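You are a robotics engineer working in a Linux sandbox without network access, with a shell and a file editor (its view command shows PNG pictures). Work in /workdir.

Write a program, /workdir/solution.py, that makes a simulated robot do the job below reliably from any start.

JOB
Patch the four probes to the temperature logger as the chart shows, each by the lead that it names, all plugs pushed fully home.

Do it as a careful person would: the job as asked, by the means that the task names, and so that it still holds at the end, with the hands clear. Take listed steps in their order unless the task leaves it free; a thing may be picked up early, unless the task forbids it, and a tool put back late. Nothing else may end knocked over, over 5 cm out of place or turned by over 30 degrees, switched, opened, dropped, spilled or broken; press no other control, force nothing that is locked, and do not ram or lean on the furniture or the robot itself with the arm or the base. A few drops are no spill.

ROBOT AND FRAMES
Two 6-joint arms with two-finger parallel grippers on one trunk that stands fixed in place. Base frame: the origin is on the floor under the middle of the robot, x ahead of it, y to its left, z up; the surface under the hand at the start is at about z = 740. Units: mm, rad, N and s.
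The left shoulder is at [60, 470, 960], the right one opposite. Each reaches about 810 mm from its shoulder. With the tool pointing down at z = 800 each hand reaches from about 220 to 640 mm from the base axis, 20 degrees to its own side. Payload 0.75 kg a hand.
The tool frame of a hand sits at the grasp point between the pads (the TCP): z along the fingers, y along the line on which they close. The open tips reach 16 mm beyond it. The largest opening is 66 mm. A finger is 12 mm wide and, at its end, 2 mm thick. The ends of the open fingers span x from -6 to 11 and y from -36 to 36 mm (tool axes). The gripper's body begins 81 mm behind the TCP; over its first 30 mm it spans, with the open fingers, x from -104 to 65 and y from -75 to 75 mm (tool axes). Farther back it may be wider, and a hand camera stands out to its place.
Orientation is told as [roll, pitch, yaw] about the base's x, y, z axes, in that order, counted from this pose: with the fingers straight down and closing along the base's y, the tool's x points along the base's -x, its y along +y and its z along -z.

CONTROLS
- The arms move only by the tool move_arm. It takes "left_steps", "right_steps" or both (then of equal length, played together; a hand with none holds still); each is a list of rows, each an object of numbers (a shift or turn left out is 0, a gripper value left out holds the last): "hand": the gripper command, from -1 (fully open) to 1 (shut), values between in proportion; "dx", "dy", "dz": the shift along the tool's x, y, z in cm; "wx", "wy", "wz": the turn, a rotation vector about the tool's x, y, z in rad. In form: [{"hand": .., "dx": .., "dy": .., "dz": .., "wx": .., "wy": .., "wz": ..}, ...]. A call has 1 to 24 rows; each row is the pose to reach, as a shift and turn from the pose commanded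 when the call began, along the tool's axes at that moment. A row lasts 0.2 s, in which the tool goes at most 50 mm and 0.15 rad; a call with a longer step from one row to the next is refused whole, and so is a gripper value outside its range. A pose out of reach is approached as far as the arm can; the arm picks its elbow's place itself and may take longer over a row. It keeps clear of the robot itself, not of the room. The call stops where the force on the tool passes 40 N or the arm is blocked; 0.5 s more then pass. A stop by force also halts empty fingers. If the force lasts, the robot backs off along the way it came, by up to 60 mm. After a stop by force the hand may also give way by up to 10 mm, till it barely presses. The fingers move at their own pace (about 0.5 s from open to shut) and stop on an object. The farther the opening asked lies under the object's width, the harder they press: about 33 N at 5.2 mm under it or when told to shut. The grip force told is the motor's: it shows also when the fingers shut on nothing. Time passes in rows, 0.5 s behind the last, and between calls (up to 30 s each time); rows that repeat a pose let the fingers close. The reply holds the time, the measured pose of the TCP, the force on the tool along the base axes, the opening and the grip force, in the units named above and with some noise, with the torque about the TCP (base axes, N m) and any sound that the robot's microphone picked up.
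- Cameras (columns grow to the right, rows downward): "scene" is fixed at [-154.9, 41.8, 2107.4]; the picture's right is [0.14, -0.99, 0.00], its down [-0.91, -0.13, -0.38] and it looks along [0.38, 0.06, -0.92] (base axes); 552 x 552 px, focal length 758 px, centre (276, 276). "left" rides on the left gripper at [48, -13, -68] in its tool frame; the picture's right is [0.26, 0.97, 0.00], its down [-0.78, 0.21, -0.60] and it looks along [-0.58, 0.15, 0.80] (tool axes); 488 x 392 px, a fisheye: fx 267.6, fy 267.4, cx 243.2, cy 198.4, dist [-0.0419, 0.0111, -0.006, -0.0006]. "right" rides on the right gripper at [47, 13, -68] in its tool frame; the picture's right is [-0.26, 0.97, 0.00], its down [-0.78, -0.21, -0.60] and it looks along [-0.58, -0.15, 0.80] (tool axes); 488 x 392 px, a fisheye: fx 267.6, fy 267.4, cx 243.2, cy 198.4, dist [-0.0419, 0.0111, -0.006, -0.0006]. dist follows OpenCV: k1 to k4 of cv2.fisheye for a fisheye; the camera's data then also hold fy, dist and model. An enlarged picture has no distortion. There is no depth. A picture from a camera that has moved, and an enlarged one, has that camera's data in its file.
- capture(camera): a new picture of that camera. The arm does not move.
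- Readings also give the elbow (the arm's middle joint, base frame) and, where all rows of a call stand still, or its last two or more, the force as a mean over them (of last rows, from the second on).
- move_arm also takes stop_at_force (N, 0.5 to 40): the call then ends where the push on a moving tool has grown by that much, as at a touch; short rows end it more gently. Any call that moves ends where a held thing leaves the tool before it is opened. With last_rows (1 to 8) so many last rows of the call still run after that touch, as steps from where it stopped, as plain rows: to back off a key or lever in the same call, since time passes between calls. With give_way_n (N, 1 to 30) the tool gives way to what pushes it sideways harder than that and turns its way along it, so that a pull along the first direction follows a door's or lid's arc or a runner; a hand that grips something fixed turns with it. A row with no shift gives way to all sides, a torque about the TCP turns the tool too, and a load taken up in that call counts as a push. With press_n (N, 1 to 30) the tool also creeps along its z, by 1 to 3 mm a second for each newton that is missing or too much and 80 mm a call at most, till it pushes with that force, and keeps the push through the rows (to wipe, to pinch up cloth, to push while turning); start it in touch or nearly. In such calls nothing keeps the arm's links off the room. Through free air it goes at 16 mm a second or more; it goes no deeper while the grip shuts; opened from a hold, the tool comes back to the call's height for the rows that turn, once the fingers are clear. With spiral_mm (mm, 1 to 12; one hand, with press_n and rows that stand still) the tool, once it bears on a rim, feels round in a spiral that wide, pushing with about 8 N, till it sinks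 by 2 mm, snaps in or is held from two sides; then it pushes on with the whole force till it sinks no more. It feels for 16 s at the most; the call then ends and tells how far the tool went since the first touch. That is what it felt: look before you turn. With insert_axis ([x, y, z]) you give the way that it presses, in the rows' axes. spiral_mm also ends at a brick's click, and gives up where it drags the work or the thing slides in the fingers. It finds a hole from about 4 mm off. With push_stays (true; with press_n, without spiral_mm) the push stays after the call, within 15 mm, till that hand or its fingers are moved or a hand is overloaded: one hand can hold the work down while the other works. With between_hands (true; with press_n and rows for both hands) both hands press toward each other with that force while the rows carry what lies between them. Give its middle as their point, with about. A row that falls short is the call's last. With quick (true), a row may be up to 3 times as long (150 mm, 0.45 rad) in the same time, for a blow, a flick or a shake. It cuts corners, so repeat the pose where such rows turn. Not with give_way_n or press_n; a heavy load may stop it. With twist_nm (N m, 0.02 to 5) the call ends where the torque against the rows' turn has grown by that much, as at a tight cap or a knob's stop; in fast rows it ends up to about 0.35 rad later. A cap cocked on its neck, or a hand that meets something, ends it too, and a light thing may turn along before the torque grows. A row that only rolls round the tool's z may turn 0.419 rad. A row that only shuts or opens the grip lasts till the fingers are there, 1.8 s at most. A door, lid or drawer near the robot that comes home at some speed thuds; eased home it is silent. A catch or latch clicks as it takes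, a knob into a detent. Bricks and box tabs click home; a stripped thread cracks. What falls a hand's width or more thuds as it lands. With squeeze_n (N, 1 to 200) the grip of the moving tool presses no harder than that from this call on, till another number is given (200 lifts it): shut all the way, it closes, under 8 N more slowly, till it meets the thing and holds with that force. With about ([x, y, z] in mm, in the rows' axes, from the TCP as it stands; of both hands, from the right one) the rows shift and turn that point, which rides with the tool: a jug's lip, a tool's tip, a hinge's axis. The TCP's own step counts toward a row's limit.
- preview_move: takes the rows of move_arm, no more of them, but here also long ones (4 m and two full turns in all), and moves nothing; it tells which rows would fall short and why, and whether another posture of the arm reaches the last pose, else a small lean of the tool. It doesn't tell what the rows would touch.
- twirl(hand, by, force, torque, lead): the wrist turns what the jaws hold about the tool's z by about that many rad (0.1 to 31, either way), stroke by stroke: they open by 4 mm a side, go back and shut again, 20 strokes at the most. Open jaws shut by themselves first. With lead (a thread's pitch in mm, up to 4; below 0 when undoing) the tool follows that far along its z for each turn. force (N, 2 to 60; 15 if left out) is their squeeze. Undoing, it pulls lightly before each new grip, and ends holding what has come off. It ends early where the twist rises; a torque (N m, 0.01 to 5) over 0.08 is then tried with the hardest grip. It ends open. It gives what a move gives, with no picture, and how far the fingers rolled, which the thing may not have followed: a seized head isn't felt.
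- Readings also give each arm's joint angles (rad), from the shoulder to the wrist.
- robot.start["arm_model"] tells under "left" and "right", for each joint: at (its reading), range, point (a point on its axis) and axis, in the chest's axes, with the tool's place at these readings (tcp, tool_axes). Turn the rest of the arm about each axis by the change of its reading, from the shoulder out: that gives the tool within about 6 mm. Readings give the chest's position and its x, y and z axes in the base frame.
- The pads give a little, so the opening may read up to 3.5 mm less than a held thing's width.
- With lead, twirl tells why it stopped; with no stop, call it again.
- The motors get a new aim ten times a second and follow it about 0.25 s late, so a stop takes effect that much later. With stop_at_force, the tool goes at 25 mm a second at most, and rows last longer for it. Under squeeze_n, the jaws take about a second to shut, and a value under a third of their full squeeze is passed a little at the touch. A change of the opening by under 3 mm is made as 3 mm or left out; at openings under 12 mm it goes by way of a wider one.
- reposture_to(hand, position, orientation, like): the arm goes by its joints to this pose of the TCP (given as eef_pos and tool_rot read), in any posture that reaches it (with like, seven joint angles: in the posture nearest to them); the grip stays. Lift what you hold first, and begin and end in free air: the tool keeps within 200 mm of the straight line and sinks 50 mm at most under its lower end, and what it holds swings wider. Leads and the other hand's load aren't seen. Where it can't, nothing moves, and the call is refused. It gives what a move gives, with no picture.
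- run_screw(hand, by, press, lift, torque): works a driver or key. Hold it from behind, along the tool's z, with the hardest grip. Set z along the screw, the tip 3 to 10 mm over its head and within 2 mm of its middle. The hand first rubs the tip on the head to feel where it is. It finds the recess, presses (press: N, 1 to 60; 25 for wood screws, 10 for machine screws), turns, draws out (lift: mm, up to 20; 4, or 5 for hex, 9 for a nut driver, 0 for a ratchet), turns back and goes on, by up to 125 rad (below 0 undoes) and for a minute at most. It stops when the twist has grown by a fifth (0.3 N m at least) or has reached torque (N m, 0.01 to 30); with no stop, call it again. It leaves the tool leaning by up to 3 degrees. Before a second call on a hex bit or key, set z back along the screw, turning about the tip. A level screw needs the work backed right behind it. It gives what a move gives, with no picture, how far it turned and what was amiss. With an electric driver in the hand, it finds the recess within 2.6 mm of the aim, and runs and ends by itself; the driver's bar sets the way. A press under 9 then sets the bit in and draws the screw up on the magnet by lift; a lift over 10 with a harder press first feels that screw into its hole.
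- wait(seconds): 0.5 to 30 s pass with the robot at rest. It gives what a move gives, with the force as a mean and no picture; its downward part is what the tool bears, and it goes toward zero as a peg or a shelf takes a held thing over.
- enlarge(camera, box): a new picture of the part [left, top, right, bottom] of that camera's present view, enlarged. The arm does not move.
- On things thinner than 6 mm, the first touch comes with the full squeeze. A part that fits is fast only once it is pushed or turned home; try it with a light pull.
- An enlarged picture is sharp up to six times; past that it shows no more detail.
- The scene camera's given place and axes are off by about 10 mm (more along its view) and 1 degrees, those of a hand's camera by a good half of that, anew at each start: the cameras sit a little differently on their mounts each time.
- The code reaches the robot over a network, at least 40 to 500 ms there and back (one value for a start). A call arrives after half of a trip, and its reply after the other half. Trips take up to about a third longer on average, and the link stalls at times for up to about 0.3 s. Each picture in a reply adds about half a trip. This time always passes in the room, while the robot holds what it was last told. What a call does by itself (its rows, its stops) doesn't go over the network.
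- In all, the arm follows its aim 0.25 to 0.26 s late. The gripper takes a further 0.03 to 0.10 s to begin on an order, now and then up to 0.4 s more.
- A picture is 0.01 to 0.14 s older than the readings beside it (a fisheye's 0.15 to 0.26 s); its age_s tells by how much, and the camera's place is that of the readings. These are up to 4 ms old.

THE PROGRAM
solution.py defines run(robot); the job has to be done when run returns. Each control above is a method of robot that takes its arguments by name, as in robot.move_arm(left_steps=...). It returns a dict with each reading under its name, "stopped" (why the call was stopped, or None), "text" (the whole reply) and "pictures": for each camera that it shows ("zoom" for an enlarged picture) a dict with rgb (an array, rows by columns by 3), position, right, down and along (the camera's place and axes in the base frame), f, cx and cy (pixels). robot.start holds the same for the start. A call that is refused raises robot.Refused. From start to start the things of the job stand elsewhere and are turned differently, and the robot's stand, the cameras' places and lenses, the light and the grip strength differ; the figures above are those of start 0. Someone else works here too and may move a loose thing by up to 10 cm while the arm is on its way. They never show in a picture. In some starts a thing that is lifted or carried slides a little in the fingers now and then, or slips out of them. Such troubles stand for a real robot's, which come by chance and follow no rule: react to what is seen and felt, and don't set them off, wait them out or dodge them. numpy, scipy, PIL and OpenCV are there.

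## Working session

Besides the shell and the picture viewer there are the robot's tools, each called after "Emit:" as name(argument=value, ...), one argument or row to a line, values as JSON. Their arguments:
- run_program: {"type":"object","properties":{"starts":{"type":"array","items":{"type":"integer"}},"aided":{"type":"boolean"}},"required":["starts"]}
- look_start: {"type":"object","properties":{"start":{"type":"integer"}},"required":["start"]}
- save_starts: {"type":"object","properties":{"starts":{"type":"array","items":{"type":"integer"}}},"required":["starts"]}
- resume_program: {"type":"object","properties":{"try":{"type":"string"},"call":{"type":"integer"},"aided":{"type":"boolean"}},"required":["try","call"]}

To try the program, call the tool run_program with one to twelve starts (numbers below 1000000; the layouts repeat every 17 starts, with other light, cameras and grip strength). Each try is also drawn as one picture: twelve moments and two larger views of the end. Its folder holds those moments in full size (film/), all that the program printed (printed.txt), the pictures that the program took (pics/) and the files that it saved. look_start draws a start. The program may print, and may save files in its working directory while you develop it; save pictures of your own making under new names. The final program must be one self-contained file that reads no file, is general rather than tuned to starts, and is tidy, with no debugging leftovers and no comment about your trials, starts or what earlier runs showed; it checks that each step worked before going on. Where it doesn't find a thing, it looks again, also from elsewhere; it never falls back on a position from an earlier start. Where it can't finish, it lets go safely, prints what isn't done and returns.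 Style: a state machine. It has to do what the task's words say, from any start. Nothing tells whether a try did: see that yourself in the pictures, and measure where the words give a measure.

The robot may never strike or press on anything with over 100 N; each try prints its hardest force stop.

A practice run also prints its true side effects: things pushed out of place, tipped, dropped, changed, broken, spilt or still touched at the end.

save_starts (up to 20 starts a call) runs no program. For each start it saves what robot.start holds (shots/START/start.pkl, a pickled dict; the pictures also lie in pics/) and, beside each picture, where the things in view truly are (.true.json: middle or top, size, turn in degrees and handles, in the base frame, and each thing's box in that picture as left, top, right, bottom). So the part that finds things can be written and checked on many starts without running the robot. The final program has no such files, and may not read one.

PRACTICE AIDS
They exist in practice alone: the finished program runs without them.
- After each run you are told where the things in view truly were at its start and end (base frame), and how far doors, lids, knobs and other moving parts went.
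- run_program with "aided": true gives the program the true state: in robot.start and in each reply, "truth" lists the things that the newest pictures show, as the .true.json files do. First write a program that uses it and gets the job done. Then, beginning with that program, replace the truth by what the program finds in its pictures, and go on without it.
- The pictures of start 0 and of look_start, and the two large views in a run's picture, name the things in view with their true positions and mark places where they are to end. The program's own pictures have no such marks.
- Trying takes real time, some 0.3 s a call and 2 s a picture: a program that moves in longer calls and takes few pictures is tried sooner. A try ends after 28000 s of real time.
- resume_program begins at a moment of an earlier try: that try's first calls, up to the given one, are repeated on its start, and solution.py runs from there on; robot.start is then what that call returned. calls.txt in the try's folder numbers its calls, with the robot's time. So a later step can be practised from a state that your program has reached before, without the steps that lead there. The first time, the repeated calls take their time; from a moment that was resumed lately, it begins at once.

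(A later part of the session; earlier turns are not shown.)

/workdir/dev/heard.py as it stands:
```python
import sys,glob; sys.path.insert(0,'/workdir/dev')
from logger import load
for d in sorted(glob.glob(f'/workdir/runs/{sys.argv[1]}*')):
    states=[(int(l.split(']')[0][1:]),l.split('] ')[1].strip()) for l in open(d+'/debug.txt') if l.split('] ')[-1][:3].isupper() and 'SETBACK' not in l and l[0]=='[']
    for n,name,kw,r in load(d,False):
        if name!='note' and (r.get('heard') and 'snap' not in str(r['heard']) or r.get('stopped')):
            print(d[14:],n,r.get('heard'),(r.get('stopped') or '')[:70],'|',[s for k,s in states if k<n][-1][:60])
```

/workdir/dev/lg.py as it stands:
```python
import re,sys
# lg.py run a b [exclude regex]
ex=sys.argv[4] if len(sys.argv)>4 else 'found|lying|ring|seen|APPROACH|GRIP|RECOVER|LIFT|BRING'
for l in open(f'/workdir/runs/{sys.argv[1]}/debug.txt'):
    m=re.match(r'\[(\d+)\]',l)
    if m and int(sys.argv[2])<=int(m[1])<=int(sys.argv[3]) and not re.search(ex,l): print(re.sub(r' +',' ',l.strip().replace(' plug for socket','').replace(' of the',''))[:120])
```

Emit:
run_program(
  starts=[1001,1002,1003,1004,1005,1006,1007,1008,1009,1010,1011,1012],
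  aided=false,
)

```text
start 1001: the program ran to its end; ended at 826 s after 766 calls; force stops 0; side effects: none; picture: runs/025_start1001/film.png
truly, at the start (base frame, mm): yellow lead middle [401.0, 117.0, 743.0]; yellow plug middle [362.0, 384.0, 747.0], turned 1.0 degrees; yellow plug middle [440.0, -150.0, 747.0], turned 30.0 degrees; red lead middle [341.0, -120.0, 743.0]; red plug middle [296.0, 146.0, 747.0], turned 102.0 degrees; red plug middle [383.0, -385.0, 747.0], turned -84.0 degrees; blue lead middle [460.0, -32.0, 743.0]; blue plug middle [451.0, 238.0, 747.0], turned 63.0 degrees; blue plug middle [469.0, -301.0, 747.0], turned 129.0 degrees; green lead middle [347.0, -20.0, 743.0]; green plug middle [309.0, 240.0, 747.0], turned -121.0 degrees; green plug middle [353.0, -277.0, 747.0], turned -100.0 degrees
truly, at the end (base frame, mm): yellow lead middle [377.0, 55.0, 760.0]; yellow plug middle [467.0, 259.0, 785.0], turned -46.0 degrees; yellow plug middle [467.0, -143.0, 786.0], turned -10.0 degrees; red lead middle [348.0, 62.0, 758.0]; red plug middle [467.0, 202.0, 785.0], turned 139.0 degrees; red plug middle [467.0, -31.0, 786.0], turned 9.0 degrees; blue lead middle [391.0, -49.0, 758.0]; blue plug middle [467.0, -199.0, 786.0], turned -161.0 degrees; blue plug middle [468.0, 147.0, 785.0], turned -80.0 degrees; green lead middle [352.0, 5.0, 761.0]; green plug middle [468.0, 91.0, 785.0], turned 138.0 degrees; green plug middle [467.0, -87.0, 786.0], turned -11.0 degrees
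chart: probe 1 - yellow - CH 3, probe 2 - red - CH 1, probe 3 - blue - CH 4, probe 4 - green - CH 2
align: the yellow plug for socket 3 of the logger does not line up with its socket
align: the yellow plug for socket 3 of the logger does not line up with its socket
align: the yellow plug for socket 3 of the logger does not line up with its socket
align: the yellow plug for socket 3 of the logger does not line up with its socket
align: the yellow plug for socket 3 of the logger does not line up with its socket
align: the yellow plug for socket 3 of the logger does not line up with its socket
align: the yellow plug for socket 3 of the logger does not line up with its socket
align: the yellow plug for socket 3 of the logger does not line up with its socket
drag: the cord of the blue plug for socket 4 of the logger is nowhere to be gripped
drag: the cord of the blue plug for socket 4 of the logger is nowhere to be gripped
drag: the cord of the blue plug for socket 4 of the logger is nowhere to be gripped
drag: the cord of the blue plug for socket 4 of the logger is nowhere to be gripped
drag: the cord of the blue plug for socket 4 of the logger is nowhere to be gripped
all eight plugs are home

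start 1002: the program ran to its end; ended at 712 s after 603 calls; force stops 0; side effects: none; picture: runs/025_start1002/film.png
truly, at the start (base frame, mm): yellow lead middle [460.0, 112.0, 743.0]; yellow plug middle [460.0, 378.0, 747.0], turned -59.0 degrees; yellow plug middle [471.0, -153.0, 747.0], turned -81.0 degrees; red lead middle [300.0, 51.0, 743.0]; red plug middle [232.0, 308.0, 747.0], turned -97.0 degrees; red plug middle [361.0, -207.0, 747.0], turned -91.0 degrees; blue lead middle [455.0, -31.0, 744.0]; blue plug middle [439.0, 235.0, 747.0], turned -57.0 degrees; blue plug middle [460.0, -298.0, 747.0], turned 112.0 degrees; green lead middle [286.0, 91.0, 744.0]; green plug middle [287.0, 362.0, 747.0], turned -59.0 degrees; green plug middle [289.0, -178.0, 747.0], turned -122.0 degrees; patch chart middle [743.0, 188.0, 903.0], turned -81.0 degrees
truly, at the end (base frame, mm): yellow lead middle [374.0, 112.0, 769.0]; yellow plug middle [467.0, 309.0, 785.0], turned 114.0 degrees; yellow plug middle [467.0, -93.0, 786.0], turned -90.0 degrees; red lead middle [336.0, 147.0, 762.0]; red plug middle [467.0, 253.0, 785.0], turned 154.0 degrees; red plug middle [467.0, 19.0, 786.0], turned -67.0 degrees; blue lead middle [357.0, 21.0, 758.0]; blue plug middle [468.0, 197.0, 785.0], turned -23.0 degrees; blue plug middle [468.0, -149.0, 786.0], turned -9.0 degrees; green lead middle [335.0, 74.0, 758.0]; green plug middle [468.0, 141.0, 785.0], turned 49.0 degrees; green plug middle [468.0, -37.0, 785.0], turned -19.0 degrees
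chart: probe 1 - yellow - CH 3, probe 2 - red - CH 1, probe 3 - blue - CH 4, probe 4 - green - CH 2
grip: the fingers did not close on the blue plug for socket 4 of the logger alone
grip: the fingers did not close on the blue plug for socket 4 of the logger alone
grip: the fingers did not close on the yellow plug for socket 3 of the logger alone
grip: the fingers did not close on the yellow plug for socket 3 of the logger alone
grip: the fingers did not close on the yellow plug for socket 3 of the logger alone
grip: the fingers did not close on the yellow plug for socket 3 of the logger alone
align: the yellow plug for socket 3 of the logger does not line up with its socket
all eight plugs are home

start 1003: the program ran to its end; ended at 643 s after 466 calls; force stops 0; side effects: none; picture: runs/025_start1003/film.png
truly, at the start (base frame, mm): yellow lead middle [466.0, 97.0, 744.0]; yellow plug middle [448.0, 367.0, 747.0], turned -80.0 degrees; yellow plug middle [476.0, -172.0, 747.0], turned 49.0 degrees; red lead middle [267.0, 88.0, 743.0]; red plug middle [263.0, 358.0, 747.0], turned -158.0 degrees; red plug middle [272.0, -182.0, 747.0], turned -133.0 degrees; blue lead middle [453.0, 17.0, 743.0]; blue plug middle [474.0, 284.0, 747.0], turned -24.0 degrees; blue plug middle [432.0, -250.0, 747.0], turned -84.0 degrees; green lead middle [358.0, 237.0, 743.0]; green plug middle [396.0, 504.0, 747.0], turned -116.0 degrees; green plug middle [321.0, -30.0, 747.0], turned -84.0 degrees
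truly, at the end (base frame, mm): yellow lead middle [376.0, 155.0, 763.0]; yellow plug middle [467.0, 359.0, 785.0], turned -170.0 degrees; yellow plug middle [467.0, -43.0, 786.0], turned -11.0 degrees; red lead middle [336.0, 198.0, 762.0]; red plug middle [467.0, 303.0, 786.0], turned 177.0 degrees; red plug middle [468.0, 69.0, 785.0], turned -89.0 degrees; blue lead middle [360.0, 65.0, 758.0]; blue plug middle [468.0, 247.0, 785.0], turned 97.0 degrees; blue plug middle [467.0, -99.0, 786.0], turned -13.0 degrees; green lead middle [333.0, 116.0, 760.0]; green plug middle [468.0, 191.0, 785.0], turned 8.0 degrees; green plug middle [467.0, 13.0, 785.0], turned -75.0 degrees
chart: probe 1 - yellow - CH 3, probe 2 - red - CH 1, probe 3 - blue - CH 4, probe 4 - green - CH 2
align: the green plug for socket 2 of the logger does not line up with its socket
grip: the blue plug for socket 3 of the probe box had to be drawn away from the box first
align: the blue plug for socket 4 of the logger does not line up with its socket
approach: another cord lies over the yellow plug for socket 3 of the logger
all eight plugs are home

start 1004: the program ran to its end; ended at 612 s after 504 calls; force stops 3, the hardest at 49 N; side effects: none; picture: runs/025_start1004/film.png
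truly, at the start (base frame, mm): yellow lead middle [360.0, 15.0, 743.0]; yellow plug middle [412.0, 276.0, 747.0], turned -71.0 degrees; yellow plug middle [311.0, -246.0, 747.0], turned -82.0 degrees; red lead middle [251.0, -71.0, 743.0]; red plug middle [275.0, 197.0, 747.0], turned -165.0 degrees; red plug middle [226.0, -340.0, 747.0], turned -139.0 degrees; blue lead middle [344.0, 40.0, 744.0]; blue plug middle [320.0, 308.0, 747.0], turned -19.0 degrees; blue plug middle [384.0, -223.0, 747.0], turned 10.0 degrees; green lead middle [335.0, 180.0, 744.0]; green plug middle [292.0, 446.0, 747.0], turned 87.0 degrees; green plug middle [385.0, -86.0, 747.0], turned -119.0 degrees; patch chart middle [697.0, 23.0, 903.0], turned -83.0 degrees
truly, at the end (base frame, mm): yellow lead middle [331.0, -51.0, 743.0]; yellow plug middle [404.0, 209.0, 747.0], turned -10.0 degrees; yellow plug middle [306.0, -314.0, 747.0], turned -172.0 degrees; red lead middle [289.0, 82.0, 759.0]; red plug middle [418.0, 202.0, 785.0], turned 71.0 degrees; red plug middle [417.0, -32.0, 785.0], turned 104.0 degrees; blue lead middle [306.0, -29.0, 762.0]; blue plug middle [418.0, 147.0, 785.0], turned 76.0 degrees; blue plug middle [417.0, -199.0, 786.0], turned 9.0 degrees; green lead middle [290.0, 15.0, 758.0]; green plug middle [418.0, 91.0, 785.0], turned -169.0 degrees; green plug middle [418.0, -87.0, 785.0], turned 30.0 degrees; patch chart middle [697.0, 23.0, 903.0], turned -83.0 degrees

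recover: a pose is out of reach
recover: a pose is out of reach
recover: a pose is out of reach
recover: a pose is out of reach
recover: a pose is out of reach
recover: a pose is out of reach
recover: a pose is out of reach
recover: a pose is out of reach
recover: a pose is out of reach
recover: a pose is out of reach
recover: a pose is out of reach
recover: a pose is out of reach
recover: a pose is out of reach
recover: a pose is out of reach
recover: a pose is out of reach
recover: a pose is out of reach
recover: a pose is out of reach
recover: a pose is out of reach
recover: a pose is out of reach
recover: a pose is out of reach
recover: a pose is out of reach
recover: a pose is out of reach
recover: a pose is out of reach
recover: a pose is out of reach
recover: a pose is out of reach
recover: a pose is out of reach
recover: a pose is out of reach
recover: a pose is out of reach
recover: a pose is out of reach
recover: a pose is out of reach
recover: a pose is out of reach
recover: a pose is out of reach
recover: a pose is out of reach
recover: a pose is out of reach
recover: a pose is out of reach
recover: a pose is out of reach
recover: a pose is out of reach
recover: a pose is out of reach
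recover: a pose is out of reach
recover: a pose is out of reach
recover: a pose is out of reach
recover: a pose is out of reach
recover: a pose is out of reach
recover: a pose is out of reach
recover: a pose is out of reach
recover: a pose is out of reach
recover: a pose is out of reach
recover: a pose is out of reach
recover: a pose is out of reach
recover: a pose is out of reach
recover: a pose is out of reach
recover: a pose is out of reach
recover: a pose is out of reach
recover: a pose is out of reach
recover: a pose is out of reach
recover: a pose is out of reach
recover: a pose is out of reach
recover: a pose is out of reach
recover: a pose is out of reach
recover: a pose is out of reach
recover: a pose is out of reach
recover: a pose is out of reach
recover: a pose is out of reach
recover: a pose is out of reach
recover: a pose is out of reach
recover: a pose is out of reach
recover: a pose is out of reach
recover: a pose is out of reach
recover: a pose is out of reach
recover: a pose is out of reach
recover: a pose is out of reach
recover: a pose is out of reach
recover: a pose is out of reach
not done: the yellow plug for socket 1 of the probe box; the yellow plug for socket 3 of the logger
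not done: drawing back the right hand (a pose is out of reach)

start 1005: the program ran to its end; ended at 888 s after 582 calls; force stops 1, the hardest at 40 N; side effects: none; picture: runs/025_start1005/film.png
truly, at the start (base frame, mm): yellow lead middle [377.0, 152.0, 745.0]; yellow plug middle [406.0, 416.0, 747.0], turned -162.0 degrees; yellow plug middle [370.0, -110.0, 750.0], turned -15.0 degrees; red lead middle [260.0, -16.0, 743.0]; red plug middle [227.0, 252.0, 747.0], turned -152.0 degrees; red plug middle [293.0, -283.0, 747.0], turned -127.0 degrees; blue lead middle [395.0, -35.0, 743.0]; blue plug middle [458.0, 226.0, 747.0], turned -81.0 degrees; blue plug middle [331.0, -296.0, 747.0], turned -65.0 degrees; green lead middle [375.0, 152.0, 744.0]; green plug middle [331.0, 419.0, 747.0], turned 74.0 degrees; green plug middle [419.0, -114.0, 747.0], turned -121.0 degrees; patch chart middle [756.0, 220.0, 903.0], turned -85.0 degrees
truly, at the end (base frame, mm): yellow lead middle [374.0, 107.0, 768.0]; yellow plug middle [467.0, 308.0, 785.0], turned -104.0 degrees; yellow plug middle [467.0, -92.0, 785.0], turned -24.0 degrees; red lead middle [349.0, 96.0, 759.0]; red plug middle [468.0, 253.0, 785.0], turned -128.0 degrees; red plug middle [468.0, 19.0, 785.0], turned -93.0 degrees; blue lead middle [358.0, 37.0, 757.0]; blue plug middle [468.0, 197.0, 785.0], turned -69.0 degrees; blue plug middle [467.0, -149.0, 786.0], turned -6.0 degrees; green lead middle [347.0, 61.0, 759.0]; green plug middle [468.0, 141.0, 785.0], turned -103.0 degrees; green plug middle [467.0, -37.0, 786.0], turned -15.0 degrees
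chart: probe 1 - yellow - CH 3, probe 2 - red - CH 1, probe 3 - blue - CH 4, probe 4 - green - CH 2
approach: another cord lies over the yellow plug for socket 3 of the logger
approach: another cord lies over the yellow plug for socket 3 of the logger
approach: another cord lies over the yellow plug for socket 3 of the logger
approach: another cord lies over the yellow plug for socket 3 of the logger
grip: the fingers did not close on the blue plug for socket 4 of the logger alone
inspect: the blue plug for socket 4 of the logger is not home
push: the blue plug for socket 4 of the logger did not go home
all eight plugs are home

start 1006: the program ran to its end; ended at 488 s after 389 calls; force stops 0; side effects: none; picture: runs/025_start1006/film.png
truly, at the start (base frame, mm): yellow lead middle [344.0, -22.0, 743.0]; yellow plug middle [349.0, 248.0, 747.0], turned -31.0 degrees; yellow plug middle [339.0, -291.0, 747.0], turned -38.0 degrees; red lead middle [302.0, 128.0, 743.0]; red plug middle [344.0, 395.0, 747.0], turned 19.0 degrees; red plug middle [260.0, -138.0, 747.0], turned -99.0 degrees; blue lead middle [406.0, 62.0, 743.0]; blue plug middle [391.0, 331.0, 747.0], turned -23.0 degrees; blue plug middle [422.0, -207.0, 747.0], turned -113.0 degrees; green lead middle [251.0, -11.0, 743.0]; green plug middle [226.0, 258.0, 747.0], turned -159.0 degrees; green plug middle [276.0, -279.0, 747.0], turned 25.0 degrees; patch chart middle [729.0, 61.0, 903.0], turned -87.0 degrees
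truly, at the end (base frame, mm): yellow lead middle [375.0, 106.0, 764.0]; yellow plug middle [467.0, 309.0, 786.0], turned -154.0 degrees; yellow plug middle [467.0, -93.0, 786.0], turned 32.0 degrees; red lead middle [338.0, 148.0, 760.0]; red plug middle [468.0, 253.0, 785.0], turned -64.0 degrees; red plug middle [467.0, 19.0, 786.0], turned -7.0 degrees; blue lead middle [359.0, 16.0, 758.0]; blue plug middle [468.0, 197.0, 785.0], turned -60.0 degrees; blue plug middle [467.0, -149.0, 786.0], turned -6.0 degrees; green lead middle [332.0, 66.0, 760.0]; green plug middle [468.0, 141.0, 785.0], turned -11.0 degrees; green plug middle [468.0, -37.0, 786.0], turned -3.0 degrees
chart: probe 1 - yellow - CH 3, probe 2 - red - CH 1, probe 3 - blue - CH 4, probe 4 - green - CH 2
all eight plugs are home

start 1007: the program ran to its end; ended at 522 s after 404 calls; force stops 0; side effects: none; picture: runs/025_start1007/film.png
truly, at the start (base frame, mm): yellow lead middle [451.0, 21.0, 743.0]; yellow plug middle [448.0, 291.0, 747.0], turned -30.0 degrees; yellow plug middle [454.0, -249.0, 747.0], turned -36.0 degrees; red lead middle [305.0, -62.0, 743.0]; red plug middle [328.0, 206.0, 747.0], turned -164.0 degrees; red plug middle [281.0, -331.0, 747.0], turned -139.0 degrees; blue lead middle [411.0, 88.0, 743.0]; blue plug middle [404.0, 358.0, 747.0], turned -25.0 degrees; blue plug middle [417.0, -182.0, 747.0], turned -115.0 degrees; green lead middle [288.0, 27.0, 743.0]; green plug middle [297.0, 297.0, 747.0], turned -110.0 degrees; green plug middle [278.0, -242.0, 747.0], turned -78.0 degrees
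truly, at the end (base frame, mm): yellow lead middle [378.0, 54.0, 760.0]; yellow plug middle [468.0, 259.0, 785.0], turned 3.0 degrees; yellow plug middle [467.0, -143.0, 786.0], turned 10.0 degrees; red lead middle [337.0, 95.0, 758.0]; red plug middle [467.0, 203.0, 784.0], turned 10.0 degrees; red plug middle [467.0, -31.0, 785.0], turned 17.0 degrees; blue lead middle [357.0, -31.0, 759.0]; blue plug middle [468.0, 147.0, 785.0], turned 73.0 degrees; blue plug middle [467.0, -199.0, 786.0], turned 17.0 degrees; green lead middle [333.0, 20.0, 761.0]; green plug middle [468.0, 91.0, 785.0], turned 176.0 degrees; green plug middle [468.0, -87.0, 786.0], turned 30.0 degrees
chart: probe 1 - yellow - CH 3, probe 2 - red - CH 1, probe 3 - blue - CH 4, probe 4 - green - CH 2
align: the green plug for socket 2 of the logger does not line up with its socket
all eight plugs are home

start 1008: the program ran to its end; ended at 741 s after 614 calls; force stops 0; side effects: none; picture: runs/025_start1008/film.png
truly, at the start (base frame, mm): yellow lead middle [411.0, 170.0, 743.0]; yellow plug middle [341.0, 432.0, 747.0], turned -44.0 degrees; yellow plug middle [468.0, -92.0, 747.0], turned -30.0 degrees; red lead middle [268.0, 173.0, 743.0]; red plug middle [251.0, 442.0, 747.0], turned -156.0 degrees; red plug middle [285.0, -96.0, 747.0], turned -130.0 degrees; blue lead middle [410.0, 115.0, 744.0]; blue plug middle [417.0, 380.0, 747.0], turned -110.0 degrees; blue plug middle [388.0, -151.0, 747.0], turned 174.0 degrees; green lead middle [386.0, 55.0, 744.0]; green plug middle [353.0, 322.0, 747.0], turned 14.0 degrees; green plug middle [418.0, -211.0, 747.0], turned -106.0 degrees; patch chart middle [720.0, 179.0, 903.0], turned -85.0 degrees
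truly, at the end (base frame, mm): yellow lead middle [379.0, 104.0, 758.0]; yellow plug middle [467.0, 309.0, 785.0], turned -100.0 degrees; yellow plug middle [467.0, -93.0, 786.0], turned -28.0 degrees; red lead middle [336.0, 143.0, 761.0]; red plug middle [468.0, 253.0, 785.0], turned 111.0 degrees; red plug middle [467.0, 19.0, 785.0], turned -83.0 degrees; blue lead middle [355.0, 23.0, 765.0]; blue plug middle [468.0, 197.0, 785.0], turned -58.0 degrees; blue plug middle [467.0, -149.0, 786.0], turned -24.0 degrees; green lead middle [336.0, 75.0, 758.0]; green plug middle [468.0, 141.0, 785.0], turned -39.0 degrees; green plug middle [467.0, -37.0, 785.0], turned -24.0 degrees
chart: probe 1 - yellow - CH 3, probe 2 - red - CH 1, probe 3 - blue - CH 4, probe 4 - green - CH 2
approach: another cord lies over the blue plug for socket 4 of the logger
approach: another cord lies over the blue plug for socket 4 of the logger
drag: the cord of the blue plug for socket 4 of the logger is nowhere to be gripped
approach: another cord lies over the blue plug for socket 4 of the logger
drag: the cord of the blue plug for socket 4 of the logger is nowhere to be gripped
approach: another cord lies over the blue plug for socket 4 of the logger
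drag: the cord of the blue plug for socket 4 of the logger is nowhere to be gripped
approach: another cord lies over the blue plug for socket 4 of the logger
inspect: the yellow plug for socket 3 of the logger is not home
push: the yellow plug for socket 3 of the logger did not go home
inspect: the red plug for socket 2 of the probe box is not home
push: the red plug for socket 2 of the probe box did not go home
all eight plugs are home

start 1009: the program ran to its end; ended at 1016 s after 846 calls; force stops 0; side effects: none; picture: runs/025_start1009/film.png
truly, at the start (base frame, mm): yellow lead middle [513.0, 185.0, 743.0]; yellow plug middle [527.0, 454.0, 747.0], turned -33.0 degrees; yellow plug middle [498.0, -84.0, 747.0], turned -40.0 degrees; red lead middle [361.0, 181.0, 743.0]; red plug middle [413.0, 446.0, 747.0], turned 180.0 degrees; red plug middle [309.0, -84.0, 747.0], turned -14.0 degrees; blue lead middle [374.0, 78.0, 743.0]; blue plug middle [371.0, 347.0, 747.0], turned -90.0 degrees; blue plug middle [377.0, -192.0, 747.0], turned 28.0 degrees; green lead middle [270.0, 25.0, 743.0]; green plug middle [272.0, 295.0, 747.0], turned -109.0 degrees; green plug middle [267.0, -245.0, 747.0], turned -77.0 degrees; patch chart middle [802.0, 273.0, 903.0], turned -84.0 degrees
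truly, at the end (base frame, mm): yellow lead middle [430.0, 152.0, 760.0]; yellow plug middle [517.0, 359.0, 785.0], turned 171.0 degrees; yellow plug middle [517.0, -43.0, 786.0], turned -48.0 degrees; red lead middle [389.0, 202.0, 761.0]; red plug middle [518.0, 303.0, 785.0], turned 162.0 degrees; red plug middle [517.0, 69.0, 786.0], turned -24.0 degrees; blue lead middle [407.0, 69.0, 758.0]; blue plug middle [518.0, 247.0, 785.0], turned 108.0 degrees; blue plug middle [517.0, -99.0, 786.0], turned 26.0 degrees; green lead middle [382.0, 114.0, 759.0]; green plug middle [518.0, 191.0, 785.0], turned 46.0 degrees; green plug middle [517.0, 13.0, 785.0], turned -88.0 degrees
chart: probe 1 - yellow - CH 3, probe 2 - red - CH 1, probe 3 - blue - CH 4, probe 4 - green - CH 2
push: the green plug for socket 2 of the logger did not go home
push: the green plug for socket 2 of the logger did not go home
push: the green plug for socket 2 of the logger did not go home
push: the green plug for socket 2 of the logger did not go home
inspect: the yellow plug for socket 1 of the probe box is not home
push: the yellow plug for socket 1 of the probe box did not go home
inspect: the yellow plug for socket 3 of the logger is not home
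push: the yellow plug for socket 3 of the logger did not go home
align: the yellow plug for socket 3 of the logger has shifted in the fingers
inspect: the blue plug for socket 4 of the logger is not home
push: the blue plug for socket 4 of the logger did not go home
all eight plugs are home

start 1010: the program ran to its end; ended at 600 s after 438 calls; force stops 0; side effects: none; picture: runs/025_start1010/film.png
truly, at the start (base frame, mm): yellow lead middle [350.0, 39.0, 744.0]; yellow plug middle [358.0, 308.0, 747.0], turned 45.0 degrees; yellow plug middle [347.0, -229.0, 747.0], turned -92.0 degrees; red lead middle [345.0, -55.0, 744.0]; red plug middle [396.0, 205.0, 747.0], turned 75.0 degrees; red plug middle [327.0, -322.0, 747.0], turned -68.0 degrees; blue lead middle [501.0, 30.0, 743.0]; blue plug middle [500.0, 300.0, 747.0], turned -26.0 degrees; blue plug middle [502.0, -240.0, 747.0], turned -116.0 degrees; green lead middle [412.0, -16.0, 743.0]; green plug middle [429.0, 254.0, 747.0], turned -129.0 degrees; green plug middle [394.0, -285.0, 747.0], turned -116.0 degrees
truly, at the end (base frame, mm): yellow lead middle [430.0, 116.0, 770.0]; yellow plug middle [517.0, 308.0, 785.0], turned 108.0 degrees; yellow plug middle [517.0, -93.0, 786.0], turned -3.0 degrees; red lead middle [431.0, 71.0, 767.0]; red plug middle [517.0, 253.0, 785.0], turned 39.0 degrees; red plug middle [518.0, 19.0, 785.0], turned -87.0 degrees; blue lead middle [407.0, 19.0, 758.0]; blue plug middle [518.0, 197.0, 785.0], turned 65.0 degrees; blue plug middle [517.0, -148.0, 786.0], turned -12.0 degrees; green lead middle [389.0, 41.0, 757.0]; green plug middle [517.0, 141.0, 785.0], turned 102.0 degrees; green plug middle [517.0, -37.0,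 786.0], turned -42.0 degrees
chart: probe 1 - yellow - CH 3, probe 2 - red - CH 1, probe 3 - blue - CH 4, probe 4 - green - CH 2
align: the green plug for socket 2 of the logger does not line up with its socket
align: the yellow plug for socket 1 of the probe box does not line up with its socket
all eight plugs are home

start 1011: the program ran to its end; ended at 749 s after 503 calls; force stops 0; side effects: none; picture: runs/025_start1011/film.png
truly, at the start (base frame, mm): yellow lead middle [394.0, 99.0, 744.0]; yellow plug middle [399.0, 367.0, 747.0], turned -165.0 degrees; yellow plug middle [396.0, -168.0, 749.0], turned 6.0 degrees; red lead middle [225.0, -38.0, 743.0]; red plug middle [227.0, 232.0, 747.0], turned -160.0 degrees; red plug middle [222.0, -308.0, 747.0], turned -134.0 degrees; blue lead middle [383.0, -24.0, 744.0]; blue plug middle [367.0, 246.0, 747.0], turned 11.0 degrees; blue plug middle [403.0, -293.0, 747.0], turned -89.0 degrees; green lead middle [300.0, -58.0, 743.0]; green plug middle [275.0, 211.0, 747.0], turned -103.0 degrees; green plug middle [325.0, -326.0, 747.0], turned -71.0 degrees
truly, at the end (base frame, mm): yellow lead middle [328.0, 56.0, 760.0]; yellow plug middle [418.0, 259.0, 785.0], turned -164.0 degrees; yellow plug middle [417.0, -143.0, 786.0], turned -1.0 degrees; red lead middle [293.0, 61.0, 759.0]; red plug middle [418.0, 203.0, 785.0], turned -50.0 degrees; red plug middle [417.0, -31.0, 785.0], turned -24.0 degrees; blue lead middle [315.0, -18.0, 756.0]; blue plug middle [418.0, 147.0, 785.0], turned -103.0 degrees; blue plug middle [417.0, -199.0, 786.0], turned 17.0 degrees; green lead middle [282.0, 16.0, 760.0]; green plug middle [418.0, 91.0, 785.0], turned 23.0 degrees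; green plug middle [418.0, -87.0, 785.0], turned 35.0 degrees
chart: probe 1 - yellow - CH 3, probe 2 - red - CH 1, probe 3 - blue - CH 4, probe 4 - green - CH 2
grip: the fingers did not close on the yellow plug for socket 3 of the logger alone
align: the green plug for socket 2 of the logger does not line up with its socket
align: the green plug for socket 2 of the logger does not line up with its socket
align: the green plug for socket 2 of the logger does not line up with its socket
all eight plugs are home

start 1012: the program ran to its end; ended at 688 s after 450 calls; force stops 0; side effects: none; picture: runs/025_start1012/film.png
truly, at the start (base frame, mm): yellow lead middle [428.0, -108.0, 744.0]; yellow plug middle [480.0, 149.0, 747.0], turned -132.0 degrees; yellow plug middle [370.0, -364.0, 747.0], turned -93.0 degrees; red lead middle [387.0, -106.0, 744.0]; red plug middle [375.0, 154.0, 747.0], turned -115.0 degrees; red plug middle [419.0, -366.0, 747.0], turned -7.0 degrees; blue lead middle [447.0, -11.0, 743.0]; blue plug middle [435.0, 259.0, 747.0], turned -31.0 degrees; blue plug middle [464.0, -280.0, 747.0], turned -44.0 degrees; green lead middle [317.0, 7.0, 743.0]; green plug middle [290.0, 276.0, 747.0], turned -114.0 degrees; green plug middle [344.0, -261.0, 747.0], turned -96.0 degrees
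truly, at the end (base frame, mm): yellow lead middle [425.0, 6.0, 762.0]; yellow plug middle [518.0, 209.0, 785.0], turned -150.0 degrees; yellow plug middle [518.0, -193.0, 785.0], turned 17.0 degrees; red lead middle [392.0, 33.0, 760.0]; red plug middle [518.0, 153.0, 785.0], turned -131.0 degrees; red plug middle [517.0, -81.0, 786.0], turned 22.0 degrees; blue lead middle [408.0, -82.0, 758.0]; blue plug middle [518.0, 97.0, 785.0], turned -121.0 degrees; blue plug middle [517.0, -249.0, 785.0], turned -2.0 degrees; green lead middle [389.0, -13.0, 761.0]; green plug middle [518.0, 41.0, 785.0], turned -119.0 degrees; green plug middle [517.0, -137.0, 785.0], turned 6.0 degrees
chart: probe 1 - yellow - CH 3, probe 2 - red - CH 1, probe 3 - blue - CH 4, probe 4 - green - CH 2
grip: another cord lies over the red plug for socket 2 of the probe box
all eight plugs are home
```

```bash
cd /workdir; python3 dev/heard.py 025_start1004 | cut -c1-200; grep -n "recover: a pose\|SETBACK" runs/025_start1004/debug.txt | head -16 | cut -c1-160; python3 dev/lg.py 025_start1004 300 505 'found|lying|ring|RECOVER|LIFT|BRING|held|tip|press|off|socket|fingers l|fingers r|bias|APPROACH|out of reach' | head -90
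```

```text
025_start1004 330 None stopped in row 4 (left hand): the force on the tool passed its limit a | GRIP the yellow plug for socket 1 of the probe box
025_start1004 355 None stopped in row 2 (left hand): the force on the tool passed its limit a | GRIP the yellow plug for socket 1 of the probe box
025_start1004 380 None stopped in row 3 (left hand): the force on the tool passed its limit a | GRIP the yellow plug for socket 1 of the probe box
117:[109] SETBACK the blue plug for socket 4 of the logger does not line up with its socket
404:[313] SETBACK the fingers did not close on the yellow plug for socket 1 of the probe box alone
422:[330] SETBACK a move was stopped (stopped in row 4 (left hand): the force on the tool passed its limit at 49 N (the readings are from after the stop); the c
450:[355] SETBACK a move was stopped (stopped in row 2 (left hand): the force on the tool passed its limit at 44 N (the readings are from after the stop); the c
478:[380] SETBACK a move was stopped (stopped in row 3 (left hand): the force on the tool passed its limit at 42 N (the readings are from after the stop); the c
501:[412] SETBACK another cord lies over the yellow plug for socket 1 of the probe box
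510:[422] SETBACK the cord of the yellow plug for socket 1 of the probe box is nowhere to be gripped
512:[425] SETBACK a move was stopped (a pose is out of reach)
514:[426] SETBACK a pose is out of reach
516:[427] SETBACK a pose is out of reach
518:[428] SETBACK a pose is out of reach
520:[429] SETBACK a pose is out of reach
522:[430] SETBACK a pose is out of reach
524:[431] SETBACK a pose is out of reach
526:[432] SETBACK a pose is out of reach
528:[433] SETBACK a pose is out of reach
[301] grip [2.1 1.5 2.5] [-165.7 34.4 -15.5] 26.43 23.42 22.89
[310] pre [ 1.2 -0.7 -3.6] [-13.6 6.2 15.2]
[312] at [-0.5 0. -1.2] [-9.5 3.1 14.7]
[313] gap 0.0
[316] room 85
[316] SURVEY None
[321] seen [('y', 1, array([410., 269., 756.])), ('y', -1, array([ 313., -252., 752.]))]
[321] ranks [('y', (0, True, 0, 0))]
[324] grip [-27.7 -0.8 -2.2] [-14.3 -17.2 -22.9] 12.5 58.76 10.0
[330] SETBACK a move was stopped (stopped in row 4 (left hand): the force on the tool passed its limit at 49 N (the read
[333] room 85
[333] SURVEY None
[338] seen [('y', 1, array([412., 269., 756.])), ('y', -1, array([ 313., -252., 752.]))]
[338] ranks [('y', (0, True, 0, 0))]
[341] grip [ 6.5 0.2 -2.8] [-165.7 -5.7 -22.9] 28.17 54.15 9.19
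[355] SETBACK a move was stopped (stopped in row 2 (left hand): the force on the tool passed its limit at 44 N (the read
[358] room 85
[358] SURVEY None
[363] seen [('y', 1, array([410., 269., 756.])), ('y', -1, array([ 314., -252., 752.]))]
[363] ranks [('y', (0, True, 0, 0))]
[366] grip [ 6.5 0.2 -2.8] [-165.7 -5.7 -22.9] 28.17 65.28 9.42
[380] SETBACK a move was stopped (stopped in row 3 (left hand): the force on the tool passed its limit at 42 N (the read
[383] room 85
[383] SURVEY None
[388] seen [('y', 1, array([409., 269., 756.])), ('y', -1, array([ 314., -252., 752.]))]
[388] ranks [('y', (0, True, 0, 0))]
[393] down 6 [-0.9 -0.4 3.3] [2.8 4.6 0.5]
[394] down 4 [ 0.4 -1.8 2.4] [1.4 4.8 1. ]
[395] down 2 [ 0.1 -1.1 0.5] [2.8 5.5 0.1]
[396] down 0 [ 0. -1.2 0.4] [-0.1 -2.5 -0.4]
[397] down -2 [-0.4 -0.9 -1.7] [6.5 8.7 3.7]
[398] down -4 [-0.6 -1.2 -1.5] [ -7.6 -12.1 4.8]
[399] down -6 [-0.3 -0.9 -1.5] [-3.8 -7.1 10.9]
[400] cord gap 3.0
[409] seen [('y', 1, array([396., 202., 756.])), ('y', -1, array([ 311., -321., 752.]))]
[409] ranks [('y', (0, True, 0, 0))]
[415] room 85
[415] SURVEY None
[420] seen [('y', 1, array([397., 201., 756.])), ('y', -1, array([ 311., -321., 752.]))]
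[420] ranks [('y', (0, True, 0, 0))]
[503] FINISH None
```

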